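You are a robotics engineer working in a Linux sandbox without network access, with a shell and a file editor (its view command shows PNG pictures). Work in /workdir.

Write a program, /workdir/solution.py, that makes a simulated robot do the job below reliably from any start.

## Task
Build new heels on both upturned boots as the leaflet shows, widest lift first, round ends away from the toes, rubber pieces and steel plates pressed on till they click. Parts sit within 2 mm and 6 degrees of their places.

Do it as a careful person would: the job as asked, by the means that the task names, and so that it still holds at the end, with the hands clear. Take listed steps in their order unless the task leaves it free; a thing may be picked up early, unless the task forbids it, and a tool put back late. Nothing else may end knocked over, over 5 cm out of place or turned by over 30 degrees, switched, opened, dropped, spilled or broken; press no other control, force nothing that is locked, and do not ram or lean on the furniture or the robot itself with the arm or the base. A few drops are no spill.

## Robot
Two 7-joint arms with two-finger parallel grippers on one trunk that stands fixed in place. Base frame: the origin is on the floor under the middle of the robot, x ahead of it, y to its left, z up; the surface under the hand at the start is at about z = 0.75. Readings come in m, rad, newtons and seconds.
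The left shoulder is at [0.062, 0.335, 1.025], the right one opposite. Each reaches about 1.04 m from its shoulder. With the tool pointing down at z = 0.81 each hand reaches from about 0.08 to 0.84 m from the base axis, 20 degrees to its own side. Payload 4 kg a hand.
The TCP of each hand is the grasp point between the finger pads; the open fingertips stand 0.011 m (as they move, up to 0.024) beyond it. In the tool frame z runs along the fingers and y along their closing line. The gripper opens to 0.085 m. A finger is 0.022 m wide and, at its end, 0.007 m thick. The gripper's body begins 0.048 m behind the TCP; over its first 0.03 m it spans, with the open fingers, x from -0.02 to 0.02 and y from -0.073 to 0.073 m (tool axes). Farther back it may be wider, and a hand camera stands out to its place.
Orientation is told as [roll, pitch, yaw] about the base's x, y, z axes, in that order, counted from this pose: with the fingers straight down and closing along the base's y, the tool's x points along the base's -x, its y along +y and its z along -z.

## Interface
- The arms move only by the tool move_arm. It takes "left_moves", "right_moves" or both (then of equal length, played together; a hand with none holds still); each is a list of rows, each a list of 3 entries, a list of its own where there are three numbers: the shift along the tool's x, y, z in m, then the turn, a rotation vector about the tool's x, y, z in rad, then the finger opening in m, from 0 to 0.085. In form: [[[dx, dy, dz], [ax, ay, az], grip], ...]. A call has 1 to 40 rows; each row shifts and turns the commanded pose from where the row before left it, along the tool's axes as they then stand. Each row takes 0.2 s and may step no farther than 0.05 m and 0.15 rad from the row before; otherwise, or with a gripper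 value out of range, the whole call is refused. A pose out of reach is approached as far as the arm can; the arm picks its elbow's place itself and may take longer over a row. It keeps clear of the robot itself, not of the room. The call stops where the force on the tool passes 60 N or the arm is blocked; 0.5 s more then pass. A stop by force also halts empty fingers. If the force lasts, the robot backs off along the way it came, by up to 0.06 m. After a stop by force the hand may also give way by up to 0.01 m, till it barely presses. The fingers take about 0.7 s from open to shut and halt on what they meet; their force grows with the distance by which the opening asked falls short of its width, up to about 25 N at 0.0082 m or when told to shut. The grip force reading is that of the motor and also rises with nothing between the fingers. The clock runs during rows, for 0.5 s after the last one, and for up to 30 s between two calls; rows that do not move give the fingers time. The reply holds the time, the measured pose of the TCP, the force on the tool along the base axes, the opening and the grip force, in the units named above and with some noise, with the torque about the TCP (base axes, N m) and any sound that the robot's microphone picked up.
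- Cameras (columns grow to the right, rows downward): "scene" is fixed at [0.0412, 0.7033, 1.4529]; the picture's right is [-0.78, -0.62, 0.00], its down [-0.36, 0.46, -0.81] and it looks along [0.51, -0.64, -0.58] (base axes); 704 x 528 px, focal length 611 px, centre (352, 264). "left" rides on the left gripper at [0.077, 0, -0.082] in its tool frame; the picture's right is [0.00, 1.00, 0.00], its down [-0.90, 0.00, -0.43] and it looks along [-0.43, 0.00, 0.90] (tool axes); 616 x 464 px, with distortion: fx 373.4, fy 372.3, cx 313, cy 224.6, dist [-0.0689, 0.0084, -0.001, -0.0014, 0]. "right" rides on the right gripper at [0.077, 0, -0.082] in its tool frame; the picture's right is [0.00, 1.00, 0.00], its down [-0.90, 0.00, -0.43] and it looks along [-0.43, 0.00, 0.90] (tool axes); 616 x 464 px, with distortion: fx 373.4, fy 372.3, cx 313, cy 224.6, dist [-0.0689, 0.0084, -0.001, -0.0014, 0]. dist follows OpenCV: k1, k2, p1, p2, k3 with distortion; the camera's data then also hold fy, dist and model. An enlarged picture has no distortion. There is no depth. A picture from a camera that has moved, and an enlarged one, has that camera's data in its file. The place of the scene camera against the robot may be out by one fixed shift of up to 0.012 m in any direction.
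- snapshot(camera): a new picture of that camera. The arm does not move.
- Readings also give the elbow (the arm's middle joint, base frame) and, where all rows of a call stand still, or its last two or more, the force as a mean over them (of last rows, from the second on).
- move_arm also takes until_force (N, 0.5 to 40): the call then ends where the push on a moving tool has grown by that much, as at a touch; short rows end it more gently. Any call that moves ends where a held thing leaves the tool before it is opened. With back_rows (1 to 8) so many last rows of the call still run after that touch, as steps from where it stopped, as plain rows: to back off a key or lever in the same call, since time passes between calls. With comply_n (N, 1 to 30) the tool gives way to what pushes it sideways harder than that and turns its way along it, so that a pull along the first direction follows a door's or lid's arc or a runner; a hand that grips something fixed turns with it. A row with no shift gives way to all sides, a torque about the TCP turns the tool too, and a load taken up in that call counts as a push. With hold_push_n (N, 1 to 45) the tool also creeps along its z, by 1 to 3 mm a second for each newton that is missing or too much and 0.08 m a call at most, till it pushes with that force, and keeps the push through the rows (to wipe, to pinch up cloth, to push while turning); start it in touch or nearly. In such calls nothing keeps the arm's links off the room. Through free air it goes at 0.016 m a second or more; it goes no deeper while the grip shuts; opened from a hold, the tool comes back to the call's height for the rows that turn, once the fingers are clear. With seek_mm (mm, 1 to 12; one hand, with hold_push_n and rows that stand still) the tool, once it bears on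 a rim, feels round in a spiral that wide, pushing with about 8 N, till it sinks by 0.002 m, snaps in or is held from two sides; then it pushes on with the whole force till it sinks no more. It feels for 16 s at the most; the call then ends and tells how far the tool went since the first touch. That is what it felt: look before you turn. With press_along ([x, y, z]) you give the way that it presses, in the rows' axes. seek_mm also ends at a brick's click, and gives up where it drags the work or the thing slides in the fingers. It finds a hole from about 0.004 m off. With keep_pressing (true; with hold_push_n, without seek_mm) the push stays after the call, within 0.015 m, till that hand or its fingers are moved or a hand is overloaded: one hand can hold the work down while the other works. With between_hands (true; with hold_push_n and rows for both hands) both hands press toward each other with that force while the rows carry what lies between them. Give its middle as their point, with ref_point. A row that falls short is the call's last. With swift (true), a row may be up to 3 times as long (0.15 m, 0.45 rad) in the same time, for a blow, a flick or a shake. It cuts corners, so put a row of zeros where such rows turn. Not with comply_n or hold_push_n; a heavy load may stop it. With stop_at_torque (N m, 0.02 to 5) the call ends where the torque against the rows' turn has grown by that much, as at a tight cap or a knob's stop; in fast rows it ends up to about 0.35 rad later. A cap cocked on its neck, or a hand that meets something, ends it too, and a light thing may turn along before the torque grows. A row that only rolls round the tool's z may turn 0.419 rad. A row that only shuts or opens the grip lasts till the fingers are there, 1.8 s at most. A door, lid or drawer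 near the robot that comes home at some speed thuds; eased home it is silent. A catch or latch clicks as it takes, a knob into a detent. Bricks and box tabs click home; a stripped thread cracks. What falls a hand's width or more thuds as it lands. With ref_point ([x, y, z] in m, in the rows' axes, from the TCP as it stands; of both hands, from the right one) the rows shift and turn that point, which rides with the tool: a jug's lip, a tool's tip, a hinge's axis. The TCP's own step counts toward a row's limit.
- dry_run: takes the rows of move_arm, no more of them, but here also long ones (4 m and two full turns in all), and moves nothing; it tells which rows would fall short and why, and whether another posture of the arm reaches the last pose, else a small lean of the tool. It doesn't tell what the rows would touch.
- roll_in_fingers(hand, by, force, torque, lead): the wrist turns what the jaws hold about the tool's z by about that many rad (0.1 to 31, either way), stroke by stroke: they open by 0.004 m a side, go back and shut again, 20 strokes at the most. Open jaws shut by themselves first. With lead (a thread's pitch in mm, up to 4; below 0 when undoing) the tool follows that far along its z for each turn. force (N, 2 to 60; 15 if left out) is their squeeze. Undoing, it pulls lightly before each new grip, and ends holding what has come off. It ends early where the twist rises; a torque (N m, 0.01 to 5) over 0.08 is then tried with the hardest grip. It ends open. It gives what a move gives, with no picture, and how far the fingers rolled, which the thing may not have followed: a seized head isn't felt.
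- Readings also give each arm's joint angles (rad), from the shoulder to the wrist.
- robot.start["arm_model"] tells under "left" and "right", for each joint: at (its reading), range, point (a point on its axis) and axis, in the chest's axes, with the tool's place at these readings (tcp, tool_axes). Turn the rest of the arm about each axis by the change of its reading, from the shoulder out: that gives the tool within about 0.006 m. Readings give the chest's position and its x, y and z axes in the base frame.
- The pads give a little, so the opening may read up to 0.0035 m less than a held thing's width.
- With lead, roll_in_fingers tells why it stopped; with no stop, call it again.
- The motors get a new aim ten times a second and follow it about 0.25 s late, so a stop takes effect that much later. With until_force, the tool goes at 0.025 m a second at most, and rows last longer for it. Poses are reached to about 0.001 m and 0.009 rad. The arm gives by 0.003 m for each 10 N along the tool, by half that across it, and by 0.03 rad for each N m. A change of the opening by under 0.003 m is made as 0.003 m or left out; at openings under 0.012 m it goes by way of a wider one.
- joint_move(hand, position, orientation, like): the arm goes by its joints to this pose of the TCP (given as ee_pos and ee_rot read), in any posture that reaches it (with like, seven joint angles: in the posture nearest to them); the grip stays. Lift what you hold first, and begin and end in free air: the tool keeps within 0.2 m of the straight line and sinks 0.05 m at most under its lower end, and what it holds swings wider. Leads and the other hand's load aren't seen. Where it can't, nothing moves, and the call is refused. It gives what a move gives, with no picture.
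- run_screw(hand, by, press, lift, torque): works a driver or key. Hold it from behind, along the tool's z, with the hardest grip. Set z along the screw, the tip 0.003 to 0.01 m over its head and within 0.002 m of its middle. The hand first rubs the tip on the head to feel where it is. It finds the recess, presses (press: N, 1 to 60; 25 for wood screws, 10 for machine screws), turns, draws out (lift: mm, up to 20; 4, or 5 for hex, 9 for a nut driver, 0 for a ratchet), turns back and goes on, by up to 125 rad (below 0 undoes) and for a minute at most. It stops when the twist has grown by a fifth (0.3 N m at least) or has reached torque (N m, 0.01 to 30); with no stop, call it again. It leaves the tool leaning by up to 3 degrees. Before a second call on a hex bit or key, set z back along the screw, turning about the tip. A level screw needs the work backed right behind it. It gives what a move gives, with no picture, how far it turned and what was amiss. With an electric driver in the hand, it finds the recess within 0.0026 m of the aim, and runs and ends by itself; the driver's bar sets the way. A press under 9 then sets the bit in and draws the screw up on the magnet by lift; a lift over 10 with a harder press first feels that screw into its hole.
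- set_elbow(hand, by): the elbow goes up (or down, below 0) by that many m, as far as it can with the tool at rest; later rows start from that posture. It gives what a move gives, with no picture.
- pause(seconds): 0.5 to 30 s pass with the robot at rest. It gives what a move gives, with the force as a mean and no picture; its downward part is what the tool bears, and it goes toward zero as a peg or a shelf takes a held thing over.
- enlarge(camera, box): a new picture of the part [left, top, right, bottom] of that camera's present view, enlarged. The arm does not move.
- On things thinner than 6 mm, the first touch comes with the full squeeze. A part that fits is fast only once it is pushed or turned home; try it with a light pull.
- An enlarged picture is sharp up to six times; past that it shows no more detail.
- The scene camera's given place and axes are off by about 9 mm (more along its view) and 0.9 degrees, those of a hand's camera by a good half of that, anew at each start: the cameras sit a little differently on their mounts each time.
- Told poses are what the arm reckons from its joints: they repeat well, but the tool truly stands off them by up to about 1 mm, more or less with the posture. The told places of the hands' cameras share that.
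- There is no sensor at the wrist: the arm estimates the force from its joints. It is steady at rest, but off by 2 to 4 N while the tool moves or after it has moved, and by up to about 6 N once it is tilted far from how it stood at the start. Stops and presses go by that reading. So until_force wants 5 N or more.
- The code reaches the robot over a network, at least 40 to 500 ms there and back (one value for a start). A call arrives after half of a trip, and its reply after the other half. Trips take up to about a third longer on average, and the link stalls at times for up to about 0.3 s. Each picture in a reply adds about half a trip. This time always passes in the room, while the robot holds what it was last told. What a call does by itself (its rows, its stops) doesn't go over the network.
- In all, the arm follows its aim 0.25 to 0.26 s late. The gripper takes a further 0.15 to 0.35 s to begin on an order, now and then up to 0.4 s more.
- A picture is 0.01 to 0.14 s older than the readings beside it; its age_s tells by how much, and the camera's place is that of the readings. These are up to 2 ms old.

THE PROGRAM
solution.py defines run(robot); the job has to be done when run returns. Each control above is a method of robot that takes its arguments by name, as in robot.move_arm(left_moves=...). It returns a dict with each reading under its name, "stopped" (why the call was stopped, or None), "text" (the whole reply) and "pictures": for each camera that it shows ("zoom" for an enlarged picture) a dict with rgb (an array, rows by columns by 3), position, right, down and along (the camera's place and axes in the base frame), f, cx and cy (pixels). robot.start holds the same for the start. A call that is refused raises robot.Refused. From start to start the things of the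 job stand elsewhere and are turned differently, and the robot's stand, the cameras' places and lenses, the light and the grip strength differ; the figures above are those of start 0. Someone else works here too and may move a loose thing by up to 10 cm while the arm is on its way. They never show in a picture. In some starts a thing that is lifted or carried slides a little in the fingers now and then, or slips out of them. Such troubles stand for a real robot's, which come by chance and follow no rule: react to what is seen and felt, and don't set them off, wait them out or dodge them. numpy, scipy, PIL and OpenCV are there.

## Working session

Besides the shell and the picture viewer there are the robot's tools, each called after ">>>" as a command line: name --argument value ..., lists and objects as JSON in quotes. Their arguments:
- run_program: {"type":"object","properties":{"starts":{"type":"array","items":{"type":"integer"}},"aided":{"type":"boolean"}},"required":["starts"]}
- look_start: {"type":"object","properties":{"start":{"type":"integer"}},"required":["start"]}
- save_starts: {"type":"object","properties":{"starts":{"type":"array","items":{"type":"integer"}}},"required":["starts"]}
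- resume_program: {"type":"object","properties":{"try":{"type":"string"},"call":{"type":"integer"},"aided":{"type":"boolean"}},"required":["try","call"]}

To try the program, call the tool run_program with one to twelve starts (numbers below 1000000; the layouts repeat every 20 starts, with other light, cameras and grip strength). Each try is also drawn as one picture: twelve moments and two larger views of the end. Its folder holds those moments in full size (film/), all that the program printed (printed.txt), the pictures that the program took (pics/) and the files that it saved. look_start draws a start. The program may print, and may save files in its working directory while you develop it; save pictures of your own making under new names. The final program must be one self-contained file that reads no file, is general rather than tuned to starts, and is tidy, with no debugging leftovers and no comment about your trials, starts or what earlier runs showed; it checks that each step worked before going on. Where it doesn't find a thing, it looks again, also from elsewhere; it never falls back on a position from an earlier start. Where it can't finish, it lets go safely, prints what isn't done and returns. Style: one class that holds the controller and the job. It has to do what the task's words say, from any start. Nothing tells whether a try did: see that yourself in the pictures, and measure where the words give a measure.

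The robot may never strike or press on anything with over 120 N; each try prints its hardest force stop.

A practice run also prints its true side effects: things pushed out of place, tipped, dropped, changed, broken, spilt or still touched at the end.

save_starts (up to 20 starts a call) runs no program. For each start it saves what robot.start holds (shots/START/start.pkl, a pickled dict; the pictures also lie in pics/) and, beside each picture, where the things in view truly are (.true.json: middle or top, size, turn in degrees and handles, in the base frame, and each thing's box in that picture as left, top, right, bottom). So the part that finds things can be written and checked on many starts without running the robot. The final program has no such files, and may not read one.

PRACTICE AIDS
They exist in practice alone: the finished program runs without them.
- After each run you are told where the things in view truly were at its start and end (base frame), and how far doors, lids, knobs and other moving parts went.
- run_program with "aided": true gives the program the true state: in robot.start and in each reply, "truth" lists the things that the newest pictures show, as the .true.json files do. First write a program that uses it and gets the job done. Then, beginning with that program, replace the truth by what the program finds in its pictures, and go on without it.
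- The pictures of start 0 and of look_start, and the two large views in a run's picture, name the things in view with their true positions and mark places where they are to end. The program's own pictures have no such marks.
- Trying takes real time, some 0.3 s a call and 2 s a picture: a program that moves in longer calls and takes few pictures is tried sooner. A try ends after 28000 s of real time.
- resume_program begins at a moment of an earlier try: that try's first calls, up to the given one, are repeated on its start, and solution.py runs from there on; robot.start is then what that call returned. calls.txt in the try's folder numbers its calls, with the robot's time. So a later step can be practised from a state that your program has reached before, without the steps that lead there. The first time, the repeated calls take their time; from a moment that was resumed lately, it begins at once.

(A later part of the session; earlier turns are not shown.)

```bash
cd /workdir && grep -B5 -A16 TROUBLE runs/014_start8/notes.txt | cut -c1-200;  grep -B7 -A10 TROUBLE runs/014_start17/notes.txt | cut -c1-200
```

```text
#338 checkpoint
#341 measured left steel plate q0.92 s1.00 c0.98 <660.2 249.3 775.3 | 0.0 -0.0 0.5>
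#341 located <94.8 168.3 -180.3 | 0.0 0.0 0.0>
#345 before grip steel plate q0.96 s1.00 c0.88 <660.0 248.7 773.8 | 0.0 -0.0 0.8> <-0.2 -0.2 0.0 | 0.0 0.0 0.2>
#346 gripped 0.0185 <0.3 15.2 -20.3 | -0.3 -0.2 90.2>
#347 TROUBLE the left hand was stopped on its way: stopped in row 3 (left hand): the held thing left the tool; the commanded pose is now the measured one
#350 checkpoint
#353 search left steel plate q1.00 s1.00 c0.97 <659.9 247.9 769.7 | 0.1 3.1 2.0> steel plate q1.00 s1.00 c0.97 <659.9 247.9 769.6 | 0.1 3.1 2.1> steel plate q0.69 s0.74 c0.88 <835.0 121.5 767.1 | -0.2
#356 measured left steel plate q1.00 s1.00 c0.95 <659.5 249.7 774.4 | 0.0 0.0 1.2>
#356 located <94.1 169.1 -180.3 | 0.0 0.0 0.7>
#360 before grip steel plate q0.96 s1.00 c0.89 <659.1 249.2 773.8 | 0.0 -0.0 1.3> <-0.4 -0.5 0.0 | 0.0 0.0 0.2>
#361 gripped 0.0187 <0.9 13.5 -20.0 | 0.0 0.6 90.3>
#364 held left steel plate q0.93 s1.00 c0.82 <658.3 250.1 805.7 | 0.7 -0.1 2.2> <1.3 13.5 -20.0 | 0.0 0.6 91.2> 0.0004
#367 held left steel plate q1.00 s1.00 c0.96 <565.6 32.6 991.7 | 1.6 -0.6 0.5> <1.2 13.5 -20.0 | 0.0 0.6 91.3> 0.0004
#367 below left rubber piece q0.81 s1.00 c0.97 <564.9 78.6 950.0 | 0.0 -0.0 0.9> <-2.1 -0.5 26.8 | 0.0 -0.0 0.4>
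#371 held left steel plate q1.00 s1.00 c0.94 <564.6 81.9 968.4 | 2.1 -0.6 0.9> <1.2 13.5 -20.0 | 0.0 0.6 91.3> 0.0004
#373 felt -0.0006 [1.00 -0.40 0.30]
#377 held left steel plate q1.00 s1.00 c0.96 <564.1 81.1 967.6 | 2.1 -0.5 0.8> <0.8 13.5 -19.4 | 0.0 0.6 91.2> 0.0010
#382 aimed <0.5 0.0 9.7 | -0.1 -0.2 -0.0>
#383 lowered <-0.6 -0.2 1.4 | -0.1 -0.2 -0.0> [2.30 0.10 1.90] False
#385 checkpoint
#388 measured left steel plate q0.91 s1.00 c0.99 <567.0 78.9 956.0 | 0.0 0.0 0.6>
#133 pressed <-0.1 -0.3 1.2 | 0.0 -0.2 -0.1> [1.40 -0.30 2.90] 0.0195 False
#135 checkpoint
#138 measured left medium lift q1.00 s1.00 c0.94 <296.7 295.8 775.4 | -0.0 0.0 0.6>
#138 located <-118.4 218.8 -160.6 | 0.0 0.0 0.0>
#142 before grip medium lift q1.00 s1.00 c0.86 <296.7 295.8 775.6 | -0.1 0.1 0.6> <-0.3 0.0 0.0 | 0.0 0.0 -0.0>
#143 gripped 0.0560 <11.4 0.3 -9.2 | 0.4 -0.0 -179.7>
#146 held left medium lift q0.89 s1.00 c0.80 <296.1 296.7 806.7 | 3.8 0.4 0.7> <11.1 -0.7 -7.3 | 4.2 0.4 -179.5> 0.0080
#146 TROUBLE the left medium lift lies badly in the fingers
#150 held left medium lift q0.91 s1.00 c0.74 <295.7 294.5 794.7 | 0.1 -0.3 0.7> <11.0 -0.7 -7.3 | 4.2 0.3 -179.5> 0.0081
#154 put back <-1.1 0.8 0.5 | -0.1 0.2 0.1>
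#158 checkpoint
#161 measured left medium lift q1.00 s1.00 c0.92 <296.1 294.5 775.4 | -0.0 -0.0 0.7>
#161 located <-118.9 217.6 -160.6 | 0.0 0.0 0.1>
#166 before grip medium lift q1.00 s1.00 c0.88 <296.2 294.7 775.7 | -0.0 0.1 0.7> <-0.5 0.2 0.0 | 0.0 0.0 0.0>
#167 gripped 0.0560 <11.9 -0.2 -9.8 | -0.3 -0.1 179.9>
#170 held left medium lift q0.93 s1.00 c0.84 <295.3 294.7 806.0 | 2.6 0.3 1.6> <11.9 -0.7 -8.4 | 2.3 0.2 -179.1> 0.0062
#173 held left medium lift q0.93 s1.00 c0.89 <366.0 79.1 984.3 | -0.2 -0.3 0.2> <11.8 -0.7 -8.3 | 2.3 0.0 -179.1> 0.0062
#173 below left wide lift q0.76 s1.00 c0.99 <417.1 78.2 929.6 | 0.0 -0.0 0.3> <0.2 0.1 6.1 | 0.0 -0.0 -0.2>
```

```bash
cd /workdir && wc -l core.py && sed -n 1,520p core.py
```

```text
1010 core.py
"""Builds new heels on two upturned boots: three lifts, a rubber piece and a steel plate on each.

Poses are 4 x 4 matrices in the base frame. Every layer of a heel has its origin on its top face, on the axis of
the rear peg, with x toward the toes and z up, so a layer's place is the seat's pose raised by the stack's height.
"""
from contextlib import suppress
from itertools import chain, product
from types import SimpleNamespace

import cv2
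import numpy as np
from scipy.ndimage import map_coordinates
from scipy.optimize import least_squares
from scipy.spatial.transform import Rotation

SIDE = {"left": 1, "right": -1}
TOOL_DOWN = np.diag([-1.0, 1.0, -1.0, 1.0])
OPEN = 0.085
PEG_HEIGHT = 0.024
PIN_LENGTH = 0.005
BENCH = 0.75
MAT_LEVEL = BENCH + 0.009
BLOCK_HEIGHT = 0.01
SEAT_LEVEL = BENCH + 0.173

# Boxes as pairs of opposite corners: a boot and its half of the stand in the seat's frame, and a hand behind its
# fingers in the tool frame.
BOOT = np.array([[(-0.04, -0.037, -0.17), (0.08, 0.037, 0.0)], [(0.04, -0.04, -0.1), (0.08, 0.04, 0.01)],
                 [(0.08, -0.053, -0.1), (0.235, 0.053, 0.03)], [(-0.038, -0.054, -0.17), (0.21, 0.054, -0.152)]])
HAND = np.array([[(-0.02, -0.073, -0.1), (0.02, 0.073, -0.048)], [(-0.04, -0.04, -0.3), (0.04, 0.04, -0.078)],
                 [(0.04, -0.025, -0.125), (0.105, 0.025, -0.07)]])


def frame(shift=(0, 0, 0), turn=(0, 0, 0)):
    """The pose with this position and this rotation vector."""
    pose = np.eye(4)
    pose[:3, :3] = Rotation.from_rotvec(turn).as_matrix()
    pose[:3, 3] = shift
    return pose


def apply(pose, points):
    return np.asarray(points) @ pose[:3, :3].T + pose[:3, 3]


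def between(first, second):
    """The second pose in the frame of the first."""
    return np.linalg.inv(first) @ second


def turn_of(pose):
    return Rotation.from_matrix(pose[:3, :3]).as_rotvec()


def yaw_of(pose):
    return np.arctan2(pose[1, 0], pose[0, 0])


def level(pose):
    return frame(pose[:3, 3], (0, 0, yaw_of(pose)))


def lean_of(pose):
    return np.arccos(np.clip(pose[2, 2], -1, 1))


def raised(pose, height):
    return frame((0, 0, height)) @ pose


def turned(pose, point, turn):
    """The pose turned about one of its own points."""
    return pose @ frame(point, turn) @ frame(-np.asarray(point))


def wrap(angle):
    return (angle + np.pi) % (2 * np.pi) - np.pi


def shape(name, radius, front, thick, holes, overhang, colour, spread, least=0.6):
    """A flat piece with a round rear and a straight front.

    The fingertips that take it reach overhang beyond its underside; colour is told as in colour_features; least is
    the share of its edges that a picture has to show.
    """
    centre = -0.00045
    half, sides = (np.pi / 2, 14) if front > 0 else (np.arccos((centre - front) / radius), 10)
    angles = np.linspace(-half, half, sides + 1)
    outline = np.c_[centre - radius * np.cos(angles), -radius * np.sin(angles)]
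    if front > 0:
        outline = np.r_[outline, [[front, -radius], [front, radius]]]
    points, normals = [], []
    for a, b in zip(outline, np.roll(outline, -1, axis=0)):
        length = np.linalg.norm(b - a)
        count = int(round(length / 0.002))
        for share in (np.arange(count) + 0.5) / count:
            points.append(a + share * (b - a))
            normals.append(np.array([b[1] - a[1], a[0] - b[0]]) / length)
    rim = len(points)
    for x, y, r in holes:
        for angle in np.arange(12) * np.pi / 6:
            out = np.array([np.cos(angle), np.sin(angle)])
            points.append((x, y) + r * out)
            normals.append(-out)
    flat = np.zeros(len(points))
    low, high = outline.min(axis=0), outline.max(axis=0)
    return SimpleNamespace(name=name, outline=outline, thick=thick, size=high - low,
                           middle=np.r_[(low + high) / 2, 0], points=np.c_[points, flat], normals=np.c_[normals, flat],
                           box=np.array([[*low, -thick], [*high, 0]]),
                           is_rim=np.arange(len(points)) < rim, overhang=overhang, least=least,
                           colour=np.array(colour), spread=np.array(spread))


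PEG_HOLES = [(0, 0, 0.003), (0.022, 0, 0.003)]
PIN_HOLES = [(-0.0145, 0.012, 0.002), (-0.0145, -0.012, 0.002)]
SEAT = shape("heel seat", 0.031, 0.034, 0.002, [], 0, (-0.05, 0.41, -0.25), (0.3, 0.09, 0.11))
WIDE = shape("wide lift", 0.0295, 0.034, 0.006, PEG_HOLES, 0.004, (-0.5, 0.58, -0.2), (0.35, 0.11, 0.11))
MEDIUM = shape("medium lift", 0.028, 0.034, 0.006, PEG_HOLES, 0.004, (0.37, 0.26, -0.1), (0.3, 0.11, 0.16))
NARROW = shape("narrow lift", 0.0265, 0.034, 0.006, PEG_HOLES, 0.004, (-0.19, 0.65, -0.56), (0.35, 0.16, 0.14))
RUBBER = shape("rubber piece", 0.026, 0.034, 0.008, PEG_HOLES + PIN_HOLES, 0.0005, (-1.05, 0.19, 0.1), (0.45, 0.12, 0.12))
PLATE = shape("steel plate", 0.0238, -0.0056, 0.004, [], 0.001, (0.2, 0.19, 0.11), (0.6, 0.09, 0.11), 0.75)
LAYERS = [WIDE, MEDIUM, NARROW, RUBBER, PLATE]
SNAP_FITS = (RUBBER.name, PLATE.name)


def as_held(piece, width):
    """The piece as it looks in fingers with this opening: rubber is squeezed, and the plate mirrors the pads."""
    changes = {}
    if piece is RUBBER:
        scale = np.array([1, np.clip(width / piece.size[1], 0.8, 1), 1])
        changes = {"points": piece.points * scale, "outline": piece.outline * scale[:2]}
    if piece is PLATE:
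        free = abs(piece.points[:, 1]) > 0.012
        changes = {name: getattr(piece, name)[free] for name in ("points", "normals", "is_rim")}
    return SimpleNamespace(**{**vars(piece), **changes})


class Trouble(Exception):
    """A step did not work."""


class Cobbler:
    def __init__(self, robot):
        self.robot = robot
        self.state = robot.start
        self.grip = {hand: OPEN for hand in SIDE}
        self.mount = {hand: between(self.tool(hand), self.camera_pose(robot.start["pictures"][hand])) for hand in SIDE}
        self.calibrated = set()
        self.mat = {}                               # the mat's colour in each camera
        self.home = {}                              # where each part lay on its block
        self.place = {}                             # where each loose part was last seen
        self.held = {}                              # the piece in each hand and its pose in the tool frame
        self.lost = set()                           # the hands that have dropped their piece
        self.seat = {}
        self.extra = {hand: 0.0 for hand in SIDE}   # how much farther the fingertips reach than the camera reckons
        self.done = {hand: 0 for hand in SIDE}
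        self.misses = 0                             # failed grasps in a row
        self.clicked = False

    # Moving

    def call(self, control, **arguments):
        """Uses a control of the robot, keeps its readings and listens for a click."""
        reply = getattr(self.robot, control)(**arguments)
        self.clicked |= any(sound in str(reply.get("heard")) for sound in ("snap", "click"))
        if "left_ee_pos" in reply:
            self.state = reply
        return reply

    def tool(self, hand):
        pose = frame(self.state[hand + "_ee_pos"])
        pose[:3, :3] = Rotation.from_euler("xyz", self.state[hand + "_ee_rot"]).as_matrix()
        return pose @ TOOL_DOWN

    def width(self, hand):
        return self.state[hand + "_width"]

    @staticmethod
    def tip(width):
        """How far the fingertips stand beyond the TCP at this opening: they swing on a link."""
        return 0.011 - 0.044 + np.sqrt(0.0575 ** 2 - (0.037 - (OPEN - width) / 2) ** 2)

    def send(self, hand, steps, **options):
        """Runs rows, each given as a pose in the frame of the row before."""
        rows = [[step[:3, 3].tolist(), turn_of(step).tolist(), float(self.grip[hand])] for step in steps]
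        for first in range(0, len(rows), 40):
            if self.call("move_arm", **{hand + "_moves": rows[first:first + 40]}, **options)["stopped"]:
                break
        return self.state["stopped"]

    def move(self, hand, *targets, step=0.04, rest=1, **options):
        """Goes through the poses on straight lines and tells why it was stopped, if it was."""
        pose, steps = self.tool(hand), []
        for target in targets:
            start = pose
            shift = target[:3, 3] - start[:3, 3]
            turn = turn_of(between(start, target))
            count = int(np.ceil(max(np.linalg.norm(shift) / step, np.linalg.norm(turn) / 0.14, 1e-3)))
            for share in np.arange(1, count + 1) / count:
                following = frame(shift * share) @ start @ frame(turn=turn * share)
                steps.append(between(pose, following))
                pose = following
        return self.send(hand, steps + [np.eye(4)] * rest, **options)

    def go(self, hand, *targets, **options):
        """A move through free air that has to arrive."""
        stopped = self.move(hand, *targets, **options)
        if stopped:
            raise Trouble(f"the {hand} hand was stopped on its way: {stopped}")
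        error = between(targets[-1], self.tool(hand))
        if np.linalg.norm(error[:3, 3]) > 0.02 or np.linalg.norm(turn_of(error)) > 0.08:
            raise Trouble(f"the {hand} hand did not reach its aim")

    def settle(self, hand, target, points, within, tries=6):
        """Corrects the pose until these points (tool frame) lie this near to where the target puts them."""
        for _ in range(tries):
            pose = self.tool(hand)
            error = apply(pose, points) - apply(target, points)
            if np.linalg.norm(error[:, :2], axis=1).max() < within and abs(error[:, 2].mean()) < 0.0006:
                return
            step = between(pose, target)
            self.send(hand, [frame(0.7 * step[:3, 3], 0.5 * turn_of(step)), np.eye(4)])

    def rise(self, hand, by):
        return self.move(hand, raised(self.tool(hand), by), step=0.025)

    def set_grip(self, hand, width):
        self.grip[hand] = float(np.clip(width, 0, OPEN))
        self.send(hand, [np.eye(4)])

    def wrist_after(self, hand, pose):
        """The last joint's angle once the tool has swung about the vertical to this pose, and that swing."""
        model = self.robot.start["arm_model"][hand]
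        sense = -np.sign(np.dot(model["axis"][-1], model["tool_axes"][2]))
        swing = wrap(yaw_of(pose) - yaw_of(self.tool(hand)))
        angle = self.state[hand + "_joint angles"][-1]
        if abs(angle + sense * swing) > np.pi:
            swing -= np.sign(swing) * 2 * np.pi
        return angle + sense * swing, swing

    def unwind(self, hand):
        """Brings an arm whose shoulder has twisted toward its limits back to the posture with the elbow on top."""
        if abs(self.state[hand + "_joint angles"][2]) < 0.9:
            return
        self.rise(hand, max(BENCH + 0.32 - self.tool(hand)[2, 3], 0))
        pose = self.tool(hand) @ TOOL_DOWN
        x, y, _ = pose[:3, 3] - self.robot.start["arm_model"][hand]["point"][1]
        inward = np.arctan2(-SIDE[hand] * y, x)
        like = [inward, 0.3, 0, 1.6, 0, 1.2, wrap(2.3 + inward - SIDE[hand] * yaw_of(pose))]
        self.note("unwinding", hand, self.state[hand + "_joint angles"], like)
        with suppress(self.robot.Refused):
            self.call("joint_move", hand=hand, position=self.state[hand + "_ee_pos"],
                      orientation=self.state[hand + "_ee_rot"], like=[float(angle) for angle in like])
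        self.note("unwound", hand, self.state[hand + "_joint angles"], self.state["text"][-300:])

    def travel(self, hand, target):
        """Goes to a pose: up to a safe height, across while turning the way that the wrist allows, then down."""
        self.unwind(hand)
        start = self.tool(hand)
        height = max(start[2, 3], target[2, 3], self.safe_height(start, target))
        up, above = (raised(pose, height - pose[2, 3]) for pose in (start, target))
        swing = self.wrist_after(hand, target)[1]
        way = [up]
        if abs(swing) > 2:
            for share in (1 / 3, 2 / 3):
                position = up[:3, 3] + share * (above[:3, 3] - up[:3, 3])
                way.append(frame(position, (0, 0, yaw_of(up @ TOOL_DOWN) + share * swing)) @ TOOL_DOWN)
        self.go(hand, *way, above, target)

    def safe_height(self, start, target):
        """The height of the TCP at which a hand passes from one pose to the other."""
        way = np.linspace(start[:3, 3], target[:3, 3], 12)
        for seat in self.seat.values():
            local = apply(np.linalg.inv(seat), way)
            if np.any((abs(local[:, 1]) < 0.16) & (local[:, 0] > -0.15)):
                return seat[2, 3] + 0.075
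        return BENCH + (0.11 if self.seat else 0.26)

    def obstacles(self, hand, piece):
        """The boxes that a hand at work on this piece keeps off, each with its pose."""
        boxes = [(seat, box) for seat in self.seat.values() for box in BOOT]
        boxes.append((frame((0, 0, self.block_level(hand) - BLOCK_HEIGHT)), np.array([(-2, -2, -1), (2, 2, 0)])))
        for side, part in product(SIDE, LAYERS):
            half = 0.0075 if part is PLATE else 0.017
            block = part.middle + [(-half, -half, -part.thick - BLOCK_HEIGHT), (half, half, -part.thick)]
            boxes.append((self.home[side, part.name], block))
            if side != hand or part is not piece:
                boxes.append((self.place[side, part.name], part.box))
        return boxes

    def clearance(self, hand, piece, pose, width):
        """How far a hand in this pose, with this opening, stays from all but the piece."""
        finger = np.array([(-0.011, width / 2, -0.048), (0.011, width / 2 + 0.008, self.tip(width) + self.extra[hand])])
        shares = np.array(list(product(np.linspace(0, 1, 5), repeat=3)))
        points = np.concatenate([low + shares * (high - low) for low, high in [*HAND, finger, finger * (1, -1, 1)]])
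        gaps = []
        for place, (low, high) in self.obstacles(hand, piece):
            local = apply(between(place, pose), points)
            gaps.append(np.maximum(low - local, local - high).max(axis=1).min())
        return min(gaps)

    def park(self, hand):
        """Takes the hand up over its own parts, out of the other's way."""
        if not self.home:
            return
        x, y, _ = np.mean([self.home[hand, piece.name][:3, 3] for piece in LAYERS], axis=0)
        yaw = yaw_of(self.tool(hand) @ TOOL_DOWN)
        self.travel(hand, frame((x - 0.03, y + SIDE[hand] * 0.07, BENCH + 0.29), (0, 0, yaw)) @ TOOL_DOWN)

    # Seeing

    @staticmethod
    def camera_pose(picture):
        pose = frame(picture["position"])
        pose[:3, :3] = Rotation.from_matrix(np.array([picture[k] for k in ("right", "down", "along")]).T).as_matrix()
        return pose

    def view(self, hand, picture):
        rgb = np.asarray(picture["rgb"], np.float32)
        view = SimpleNamespace(hand=hand, rgb=rgb, soft=cv2.GaussianBlur(rgb, (0, 0), 0.7), tool=self.tool(hand),
                               focal=np.array([picture["f"], picture.get("fy", picture["f"])]),
                               centre=np.array([picture["cx"], picture["cy"]]), dist=picture.get("dist", [0] * 5),
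                               width=self.width(hand), held=self.held.get(hand))
        if hand not in self.mat:
            pixels = rgb[::4, ::4].reshape(-1, 3)
            red, green, blue = pixels.T
            mat = pixels[(green > 1.08 * red) & (green < 1.45 * red) & (green > 0.97 * blue) & (green > 60)]
            if len(mat) > 0.05 * len(pixels):
                self.mat[hand] = np.median(mat, axis=0)
        return view

    def look(self, hand):
        self.call("pause", seconds=0.5)
        return self.view(hand, self.call("snapshot", camera=hand)["pictures"][hand])

    def viewpoint(self, hand, point, distance, yaw, tilt=0.0):
        """The tool pose whose camera looks at the point from this distance."""
        pose = frame(turn=(0, 0, yaw)) @ frame(turn=(0, tilt, 0)) @ TOOL_DOWN
        return frame(point - apply(pose @ self.mount[hand], (0, 0, distance))) @ pose

    def project(self, view, points, mount=None):
        camera = view.tool @ (self.mount[view.hand] if mount is None else mount)
        local = (points - camera[:3, 3]) @ camera[:3, :3]
        x, y = np.clip(local[:, :2] / np.maximum(local[:, 2:], 1e-3), -1.5, 1.5).T
        k1, k2, p1, p2, k3 = view.dist
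        r2 = x * x + y * y
        gain = 1 + r2 * (k1 + r2 * (k2 + r2 * k3))
        return view.centre + view.focal * np.c_[x * gain + 2 * p1 * x * y + p2 * (r2 + 2 * x * x),
                                                y * gain + 2 * p2 * x * y + p1 * (r2 + 2 * y * y)]

    def visible(self, view, points, in_hand=False):
        """Which points lie in the picture and are not behind the fingers or what these hold."""
        pixels = self.project(view, points)
        seen = np.all((pixels > 4) & (pixels < np.array(view.rgb.shape[1::-1]) - 5), axis=1)
        if in_hand:
            return seen
        half, tip = view.width / 2, self.tip(view.width)
        margin = 0.001 if view.hand in self.calibrated else 0.006
        finger = [((-0.011, half, tip - 0.04), (0.011, half + 0.008, tip)),
                  ((-0.008, half, tip - 0.04), (0.008, half + 0.015, tip - 0.005)),
                  ((-0.02, half, tip - 0.08), (0.02, half + 0.04, tip - 0.036))]
        boxes = [(view.tool, np.array(box) * (1, side, 1)) for box in finger for side in (1, -1)]
        if view.held:
            piece, pose = view.held
            boxes.append((view.tool @ pose, piece.box))
        eye = (view.tool @ self.mount[view.hand])[:3, 3]
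        for pose, box in boxes:
            inverse = np.linalg.inv(pose)
            origin = apply(inverse, eye)
            rays = apply(inverse, points) - origin + 1e-9
            near, far = (box.min(axis=0) - margin - origin) / rays, (box.max(axis=0) + margin - origin) / rays
            seen &= np.minimum(near, far).max(axis=1) > np.minimum(np.maximum(near, far).min(axis=1), 1)
        return seen

    def colour_features(self, hand, rgb):
        """Brightness, redness and blueness as logarithms, relative to the mat as this camera shows it."""
        logs = np.log((rgb + 2) / self.mat.get(hand, np.array([122.0, 143.0, 130.0])))
        return np.stack([logs.mean(axis=-1), logs[..., 0] - logs[..., 1], logs[..., 2] - logs[..., 1]], axis=-1)

    def likeness(self, hand, piece, rgb):
        distance = (((self.colour_features(hand, rgb) - piece.colour) / piece.spread) ** 2).sum(axis=-1)
        return np.exp(-0.25 * distance)

    def candidates(self, view, piece, around, reach, swing, count, in_hand=False):
        """Slides the piece's outline over the picture, flattened onto the plane of a pose; gives the best poses."""
        pitch = 0.0007 if reach < 0.02 else 0.001 if reach < 0.05 else 0.002
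        border = int(np.linalg.norm(piece.size) / 2 / pitch) + 4
        half = int(reach / pitch) + border
        plane = around @ frame(piece.middle)
        ticks = np.arange(-half, half + 1) * pitch
        grid = apply(plane, np.stack([*np.meshgrid(ticks, ticks), np.zeros((len(ticks),) * 2)], axis=-1).reshape(-1, 3))
        pixels = self.project(view, grid).reshape(len(ticks), -1, 2).astype(np.float32)
        flat = cv2.remap(view.soft, pixels, None, cv2.INTER_LINEAR, borderMode=cv2.BORDER_REPLICATE)
        coarse = grid.reshape(len(ticks), -1, 3)[::3, ::3]
        seen = self.visible(view, coarse.reshape(-1, 3), in_hand).reshape(coarse.shape[:2])
        seen = seen.repeat(3, axis=0).repeat(3, axis=1)[:len(ticks), :len(ticks)]
        dy, dx = np.gradient(np.log(flat + 15), axis=(0, 1))
        strength = (dx * dx + dy * dy).sum(axis=2) + 0.1 ** 2
        edges = np.dstack([(dx * dx - dy * dy).sum(axis=2) / strength, 2 * (dx * dy).sum(axis=2) / strength])
        field = np.dstack([cv2.GaussianBlur(edges, (0, 0), 0.7), self.likeness(view.hand, piece, flat) - 0.3])
        field = (field * seen[..., None]).astype(np.float32)
        yaws = np.arange(-swing, swing + 1e-6, np.radians(3 if swing < 0.3 else 6))
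        scores = []
        for yaw in yaws:
            turn = frame(turn=(0, 0, yaw))
            kernel = np.zeros((2 * border + 1, 2 * border + 1, 3), np.float32)
            columns, rows = np.round(apply(turn, piece.points - piece.middle)[:, :2] / pitch + border).astype(int).T
            angles = 2 * (np.arctan2(piece.normals[:, 1], piece.normals[:, 0]) + yaw)
            kernel[rows, columns, :2] = np.c_[np.cos(angles), np.sin(angles)] / len(angles)
            corners = (piece.outline - piece.middle[:2]) @ turn[:2, :2].T / pitch + border
            inside = cv2.fillConvexPoly(np.zeros(kernel.shape[:2], np.float32), np.round(corners).astype(np.int32), 1)
            kernel[..., 2] = inside / inside.sum()
            scores.append(cv2.matchTemplate(field, kernel, cv2.TM_CCORR))
        best, which = np.max(scores, axis=0), np.argmax(scores, axis=0)
        found = []
        while len(found) < count and best.max() > 0.3:
            row, column = np.unravel_index(best.argmax(), best.shape)
            shift = (ticks[column + border], ticks[row + border], 0)
            found.append(plane @ frame(shift, (0, 0, yaws[which[row, column]])) @ frame(-piece.middle))
            cv2.circle(best, (int(column), int(row)), int(piece.size.min() / 2 / pitch), 0, -1)
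        return found

    def match_edges(self, view, piece, pose, reach, in_hand):
        """Finds, across each visible point of the piece's edges, the nearest clear edge of the picture."""
        eye = apply(np.linalg.inv(pose), (view.tool @ self.mount[view.hand])[:3, 3])
        toward = eye - piece.points
        scale = view.focal[0] / np.linalg.norm(eye - piece.middle)
        wall = piece.is_rim * piece.thick * scale * (toward * piece.normals).sum(axis=1) / np.linalg.norm(toward, axis=1)
        wall *= piece.name != PLATE.name        # its bright wall mirrors the surroundings and shows no lower edge
        tops, bottoms = (wall < 0.3) | (wall > 4), wall >= 0.3
        index = np.r_[np.flatnonzero(tops), np.flatnonzero(bottoms)]
        points = np.r_[piece.points[tops], piece.points[bottoms] - (0, 0, piece.thick)]
        seen = self.visible(view, apply(pose, points), in_hand)
        index, points = index[seen], points[seen]
        if len(index) < 12:
            return None
        normals = piece.normals[index]
        pixels = self.project(view, apply(pose, points))
        along = self.project(view, apply(pose, points + 1e-4 * np.cross((0, 0, 1), normals))) - pixels
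        along /= np.linalg.norm(along, axis=1, keepdims=True)
        across = along[:, ::-1] * (-1, 1)
        span = max(reach * scale, 1.5)
        offsets = np.arange(-np.ceil(span) - 1.5, np.ceil(span) + 1.6, 0.5)
        sideways = np.array([-1.0, 0.0, 1.0])[:, None] * np.where(piece.is_rim[index], 1.5, 0.7)
        samples = (pixels + sideways[..., None] * along)[:, :, None] + offsets[:, None] * across[:, None]
        profile = np.stack([map_coordinates(view.soft[..., k], [samples[..., 1], samples[..., 0]], order=1,
                                            mode="nearest").mean(axis=0) for k in range(3)], axis=-1)
        slope = np.linalg.norm(profile[:, 4:] - profile[:, :-4], axis=-1)
        before, middle, after = slope[:, :-2], slope[:, 1:-1], slope[:, 2:]
        score = (middle >= before) * (middle > after) * (middle > 5) * middle / (middle + 20)
        score *= np.exp(-0.5 * (offsets[3:-3] / span) ** 2) * (0.2 + self.likeness(view.hand, piece, profile[:, :-6]))
        pick = np.arange(len(index)), score.argmax(axis=1)
        bend = np.minimum(before[pick] - 2 * middle[pick] + after[pick], -1e-6)
        offset = offsets[3:-3][pick[1]] + 0.25 * np.clip((before[pick] - after[pick]) / bend, -1, 1)
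        return SimpleNamespace(view=view, points=points, index=index, across=across, scale=scale,
                               pixels=pixels + offset[:, None] * across, offset=offset,
                               weight=(score[pick] > 0) * middle[pick] / (middle[pick] + 20))

    def misfit(self, match, pose, mount=None):
        return ((self.project(match.view, apply(pose, match.points), mount) - match.pixels) * match.across).sum(axis=1)

    def fit(self, views, piece, guess, lean=0.005, height=0.01, reach=0.002, in_hand=False):
        """Refines a pose on the edges in the views; lean and height tell how far these may differ from the guess."""
        prior = 1 / np.array([0.05, 0.05, height, *np.broadcast_to(lean, 2), 1, 0.3])
        change = np.zeros(7)

        def pose_of(values):
            return guess @ frame(piece.middle + values[:3], values[3:6]) @ frame(-piece.middle)

        def errors(values):
            return np.concatenate([self.misfit(match, pose_of(values)) + values[6] for match in matches])

        for span in np.geomspace(reach, 0.0005, 4):
            matches = [m for m in (self.match_edges(v, piece, pose_of(change), span, in_hand) for v in views) if m]
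            if not matches:
                return None
            weight = np.concatenate([match.weight for match in matches])
            soft = np.concatenate([np.full(len(m.weight), max(0.4 * span * m.scale, 0.4)) for m in matches])
            for _ in range(4):
                error = errors(change)
                jacobian = np.array([(errors(change + 1e-6 * axis) - error) / 1e-6 for axis in np.eye(7)]).T
                weighted = jacobian.T * (weight / (1 + (error / soft) ** 2) ** 2)
                change -= np.linalg.solve(weighted @ jacobian + np.diag(prior ** 2), weighted @ error + prior ** 2 * change)
        pose = pose_of(change)
        seen, hit = np.zeros((2, len(matches), len(piece.points)), bool)
        for k, match in enumerate(matches):
            close = abs(self.misfit(match, pose) + change[6]) < max((0.0001 + 0.0002 * len(views)) * match.scale, 0.7)
            match.weight = match.weight * close
            seen[k, match.index] = True
            hit[k, match.index[match.weight > 0]] = True
        face = apply(pose, piece.middle + np.r_[0.7 * (piece.points - piece.middle)[piece.is_rim]])
        pixels = self.project(matches[0].view, face[self.visible(matches[0].view, face, in_hand)]).astype(int)
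        colour = np.median(matches[0].view.soft[pixels[:, 1], pixels[:, 0]], axis=0) if len(pixels) else np.zeros(3)
        return SimpleNamespace(piece=piece, pose=pose, matches=matches, seen=seen.any(axis=0).mean(),
                               quality=hit.sum() / seen.sum(), likeness=self.likeness(views[0].hand, piece, colour))

    @staticmethod
    def sound(fits, strict=0.0):
        """The fits that can be trusted, the best first."""
        good = [f for f in fits if f and f.seen > 0.6 and f.quality > f.piece.least + strict and f.likeness > 0.25]
        return sorted(good, key=lambda fit: -fit.quality * fit.seen)

    def find(self, view, piece, around, radius, swing=np.pi, count=1, strict=0.0, in_hand=False, **freedom):
        """The sound fits of the piece near a pose, the best first."""
        guesses = self.candidates(view, piece, around, radius, swing, count + 1, in_hand)
        return self.sound([self.fit([view], piece, guess, in_hand=in_hand, **freedom) for guess in guesses], strict)[:count]

    def find_leaning(self, view, piece, around, radius, swing, leans, **options):
        """The sound fits of a piece that may lean in one of these ways, the best first."""
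        fits = []
        for lean in leans:
            fits += self.find(view, piece, turned(around, piece.middle, lean), radius, swing, **options)
            if fits and fits[-1].quality > 0.9:
                break
        return sorted(fits, key=lambda fit: -fit.quality)

    def laid_on(self, view, fit, rest):
        """The fitted pose, slid along the line of sight into the plane of the pose rest; a slight lean is dropped.

        One picture tells little of the distance, least of all for the small, bright plate.
```

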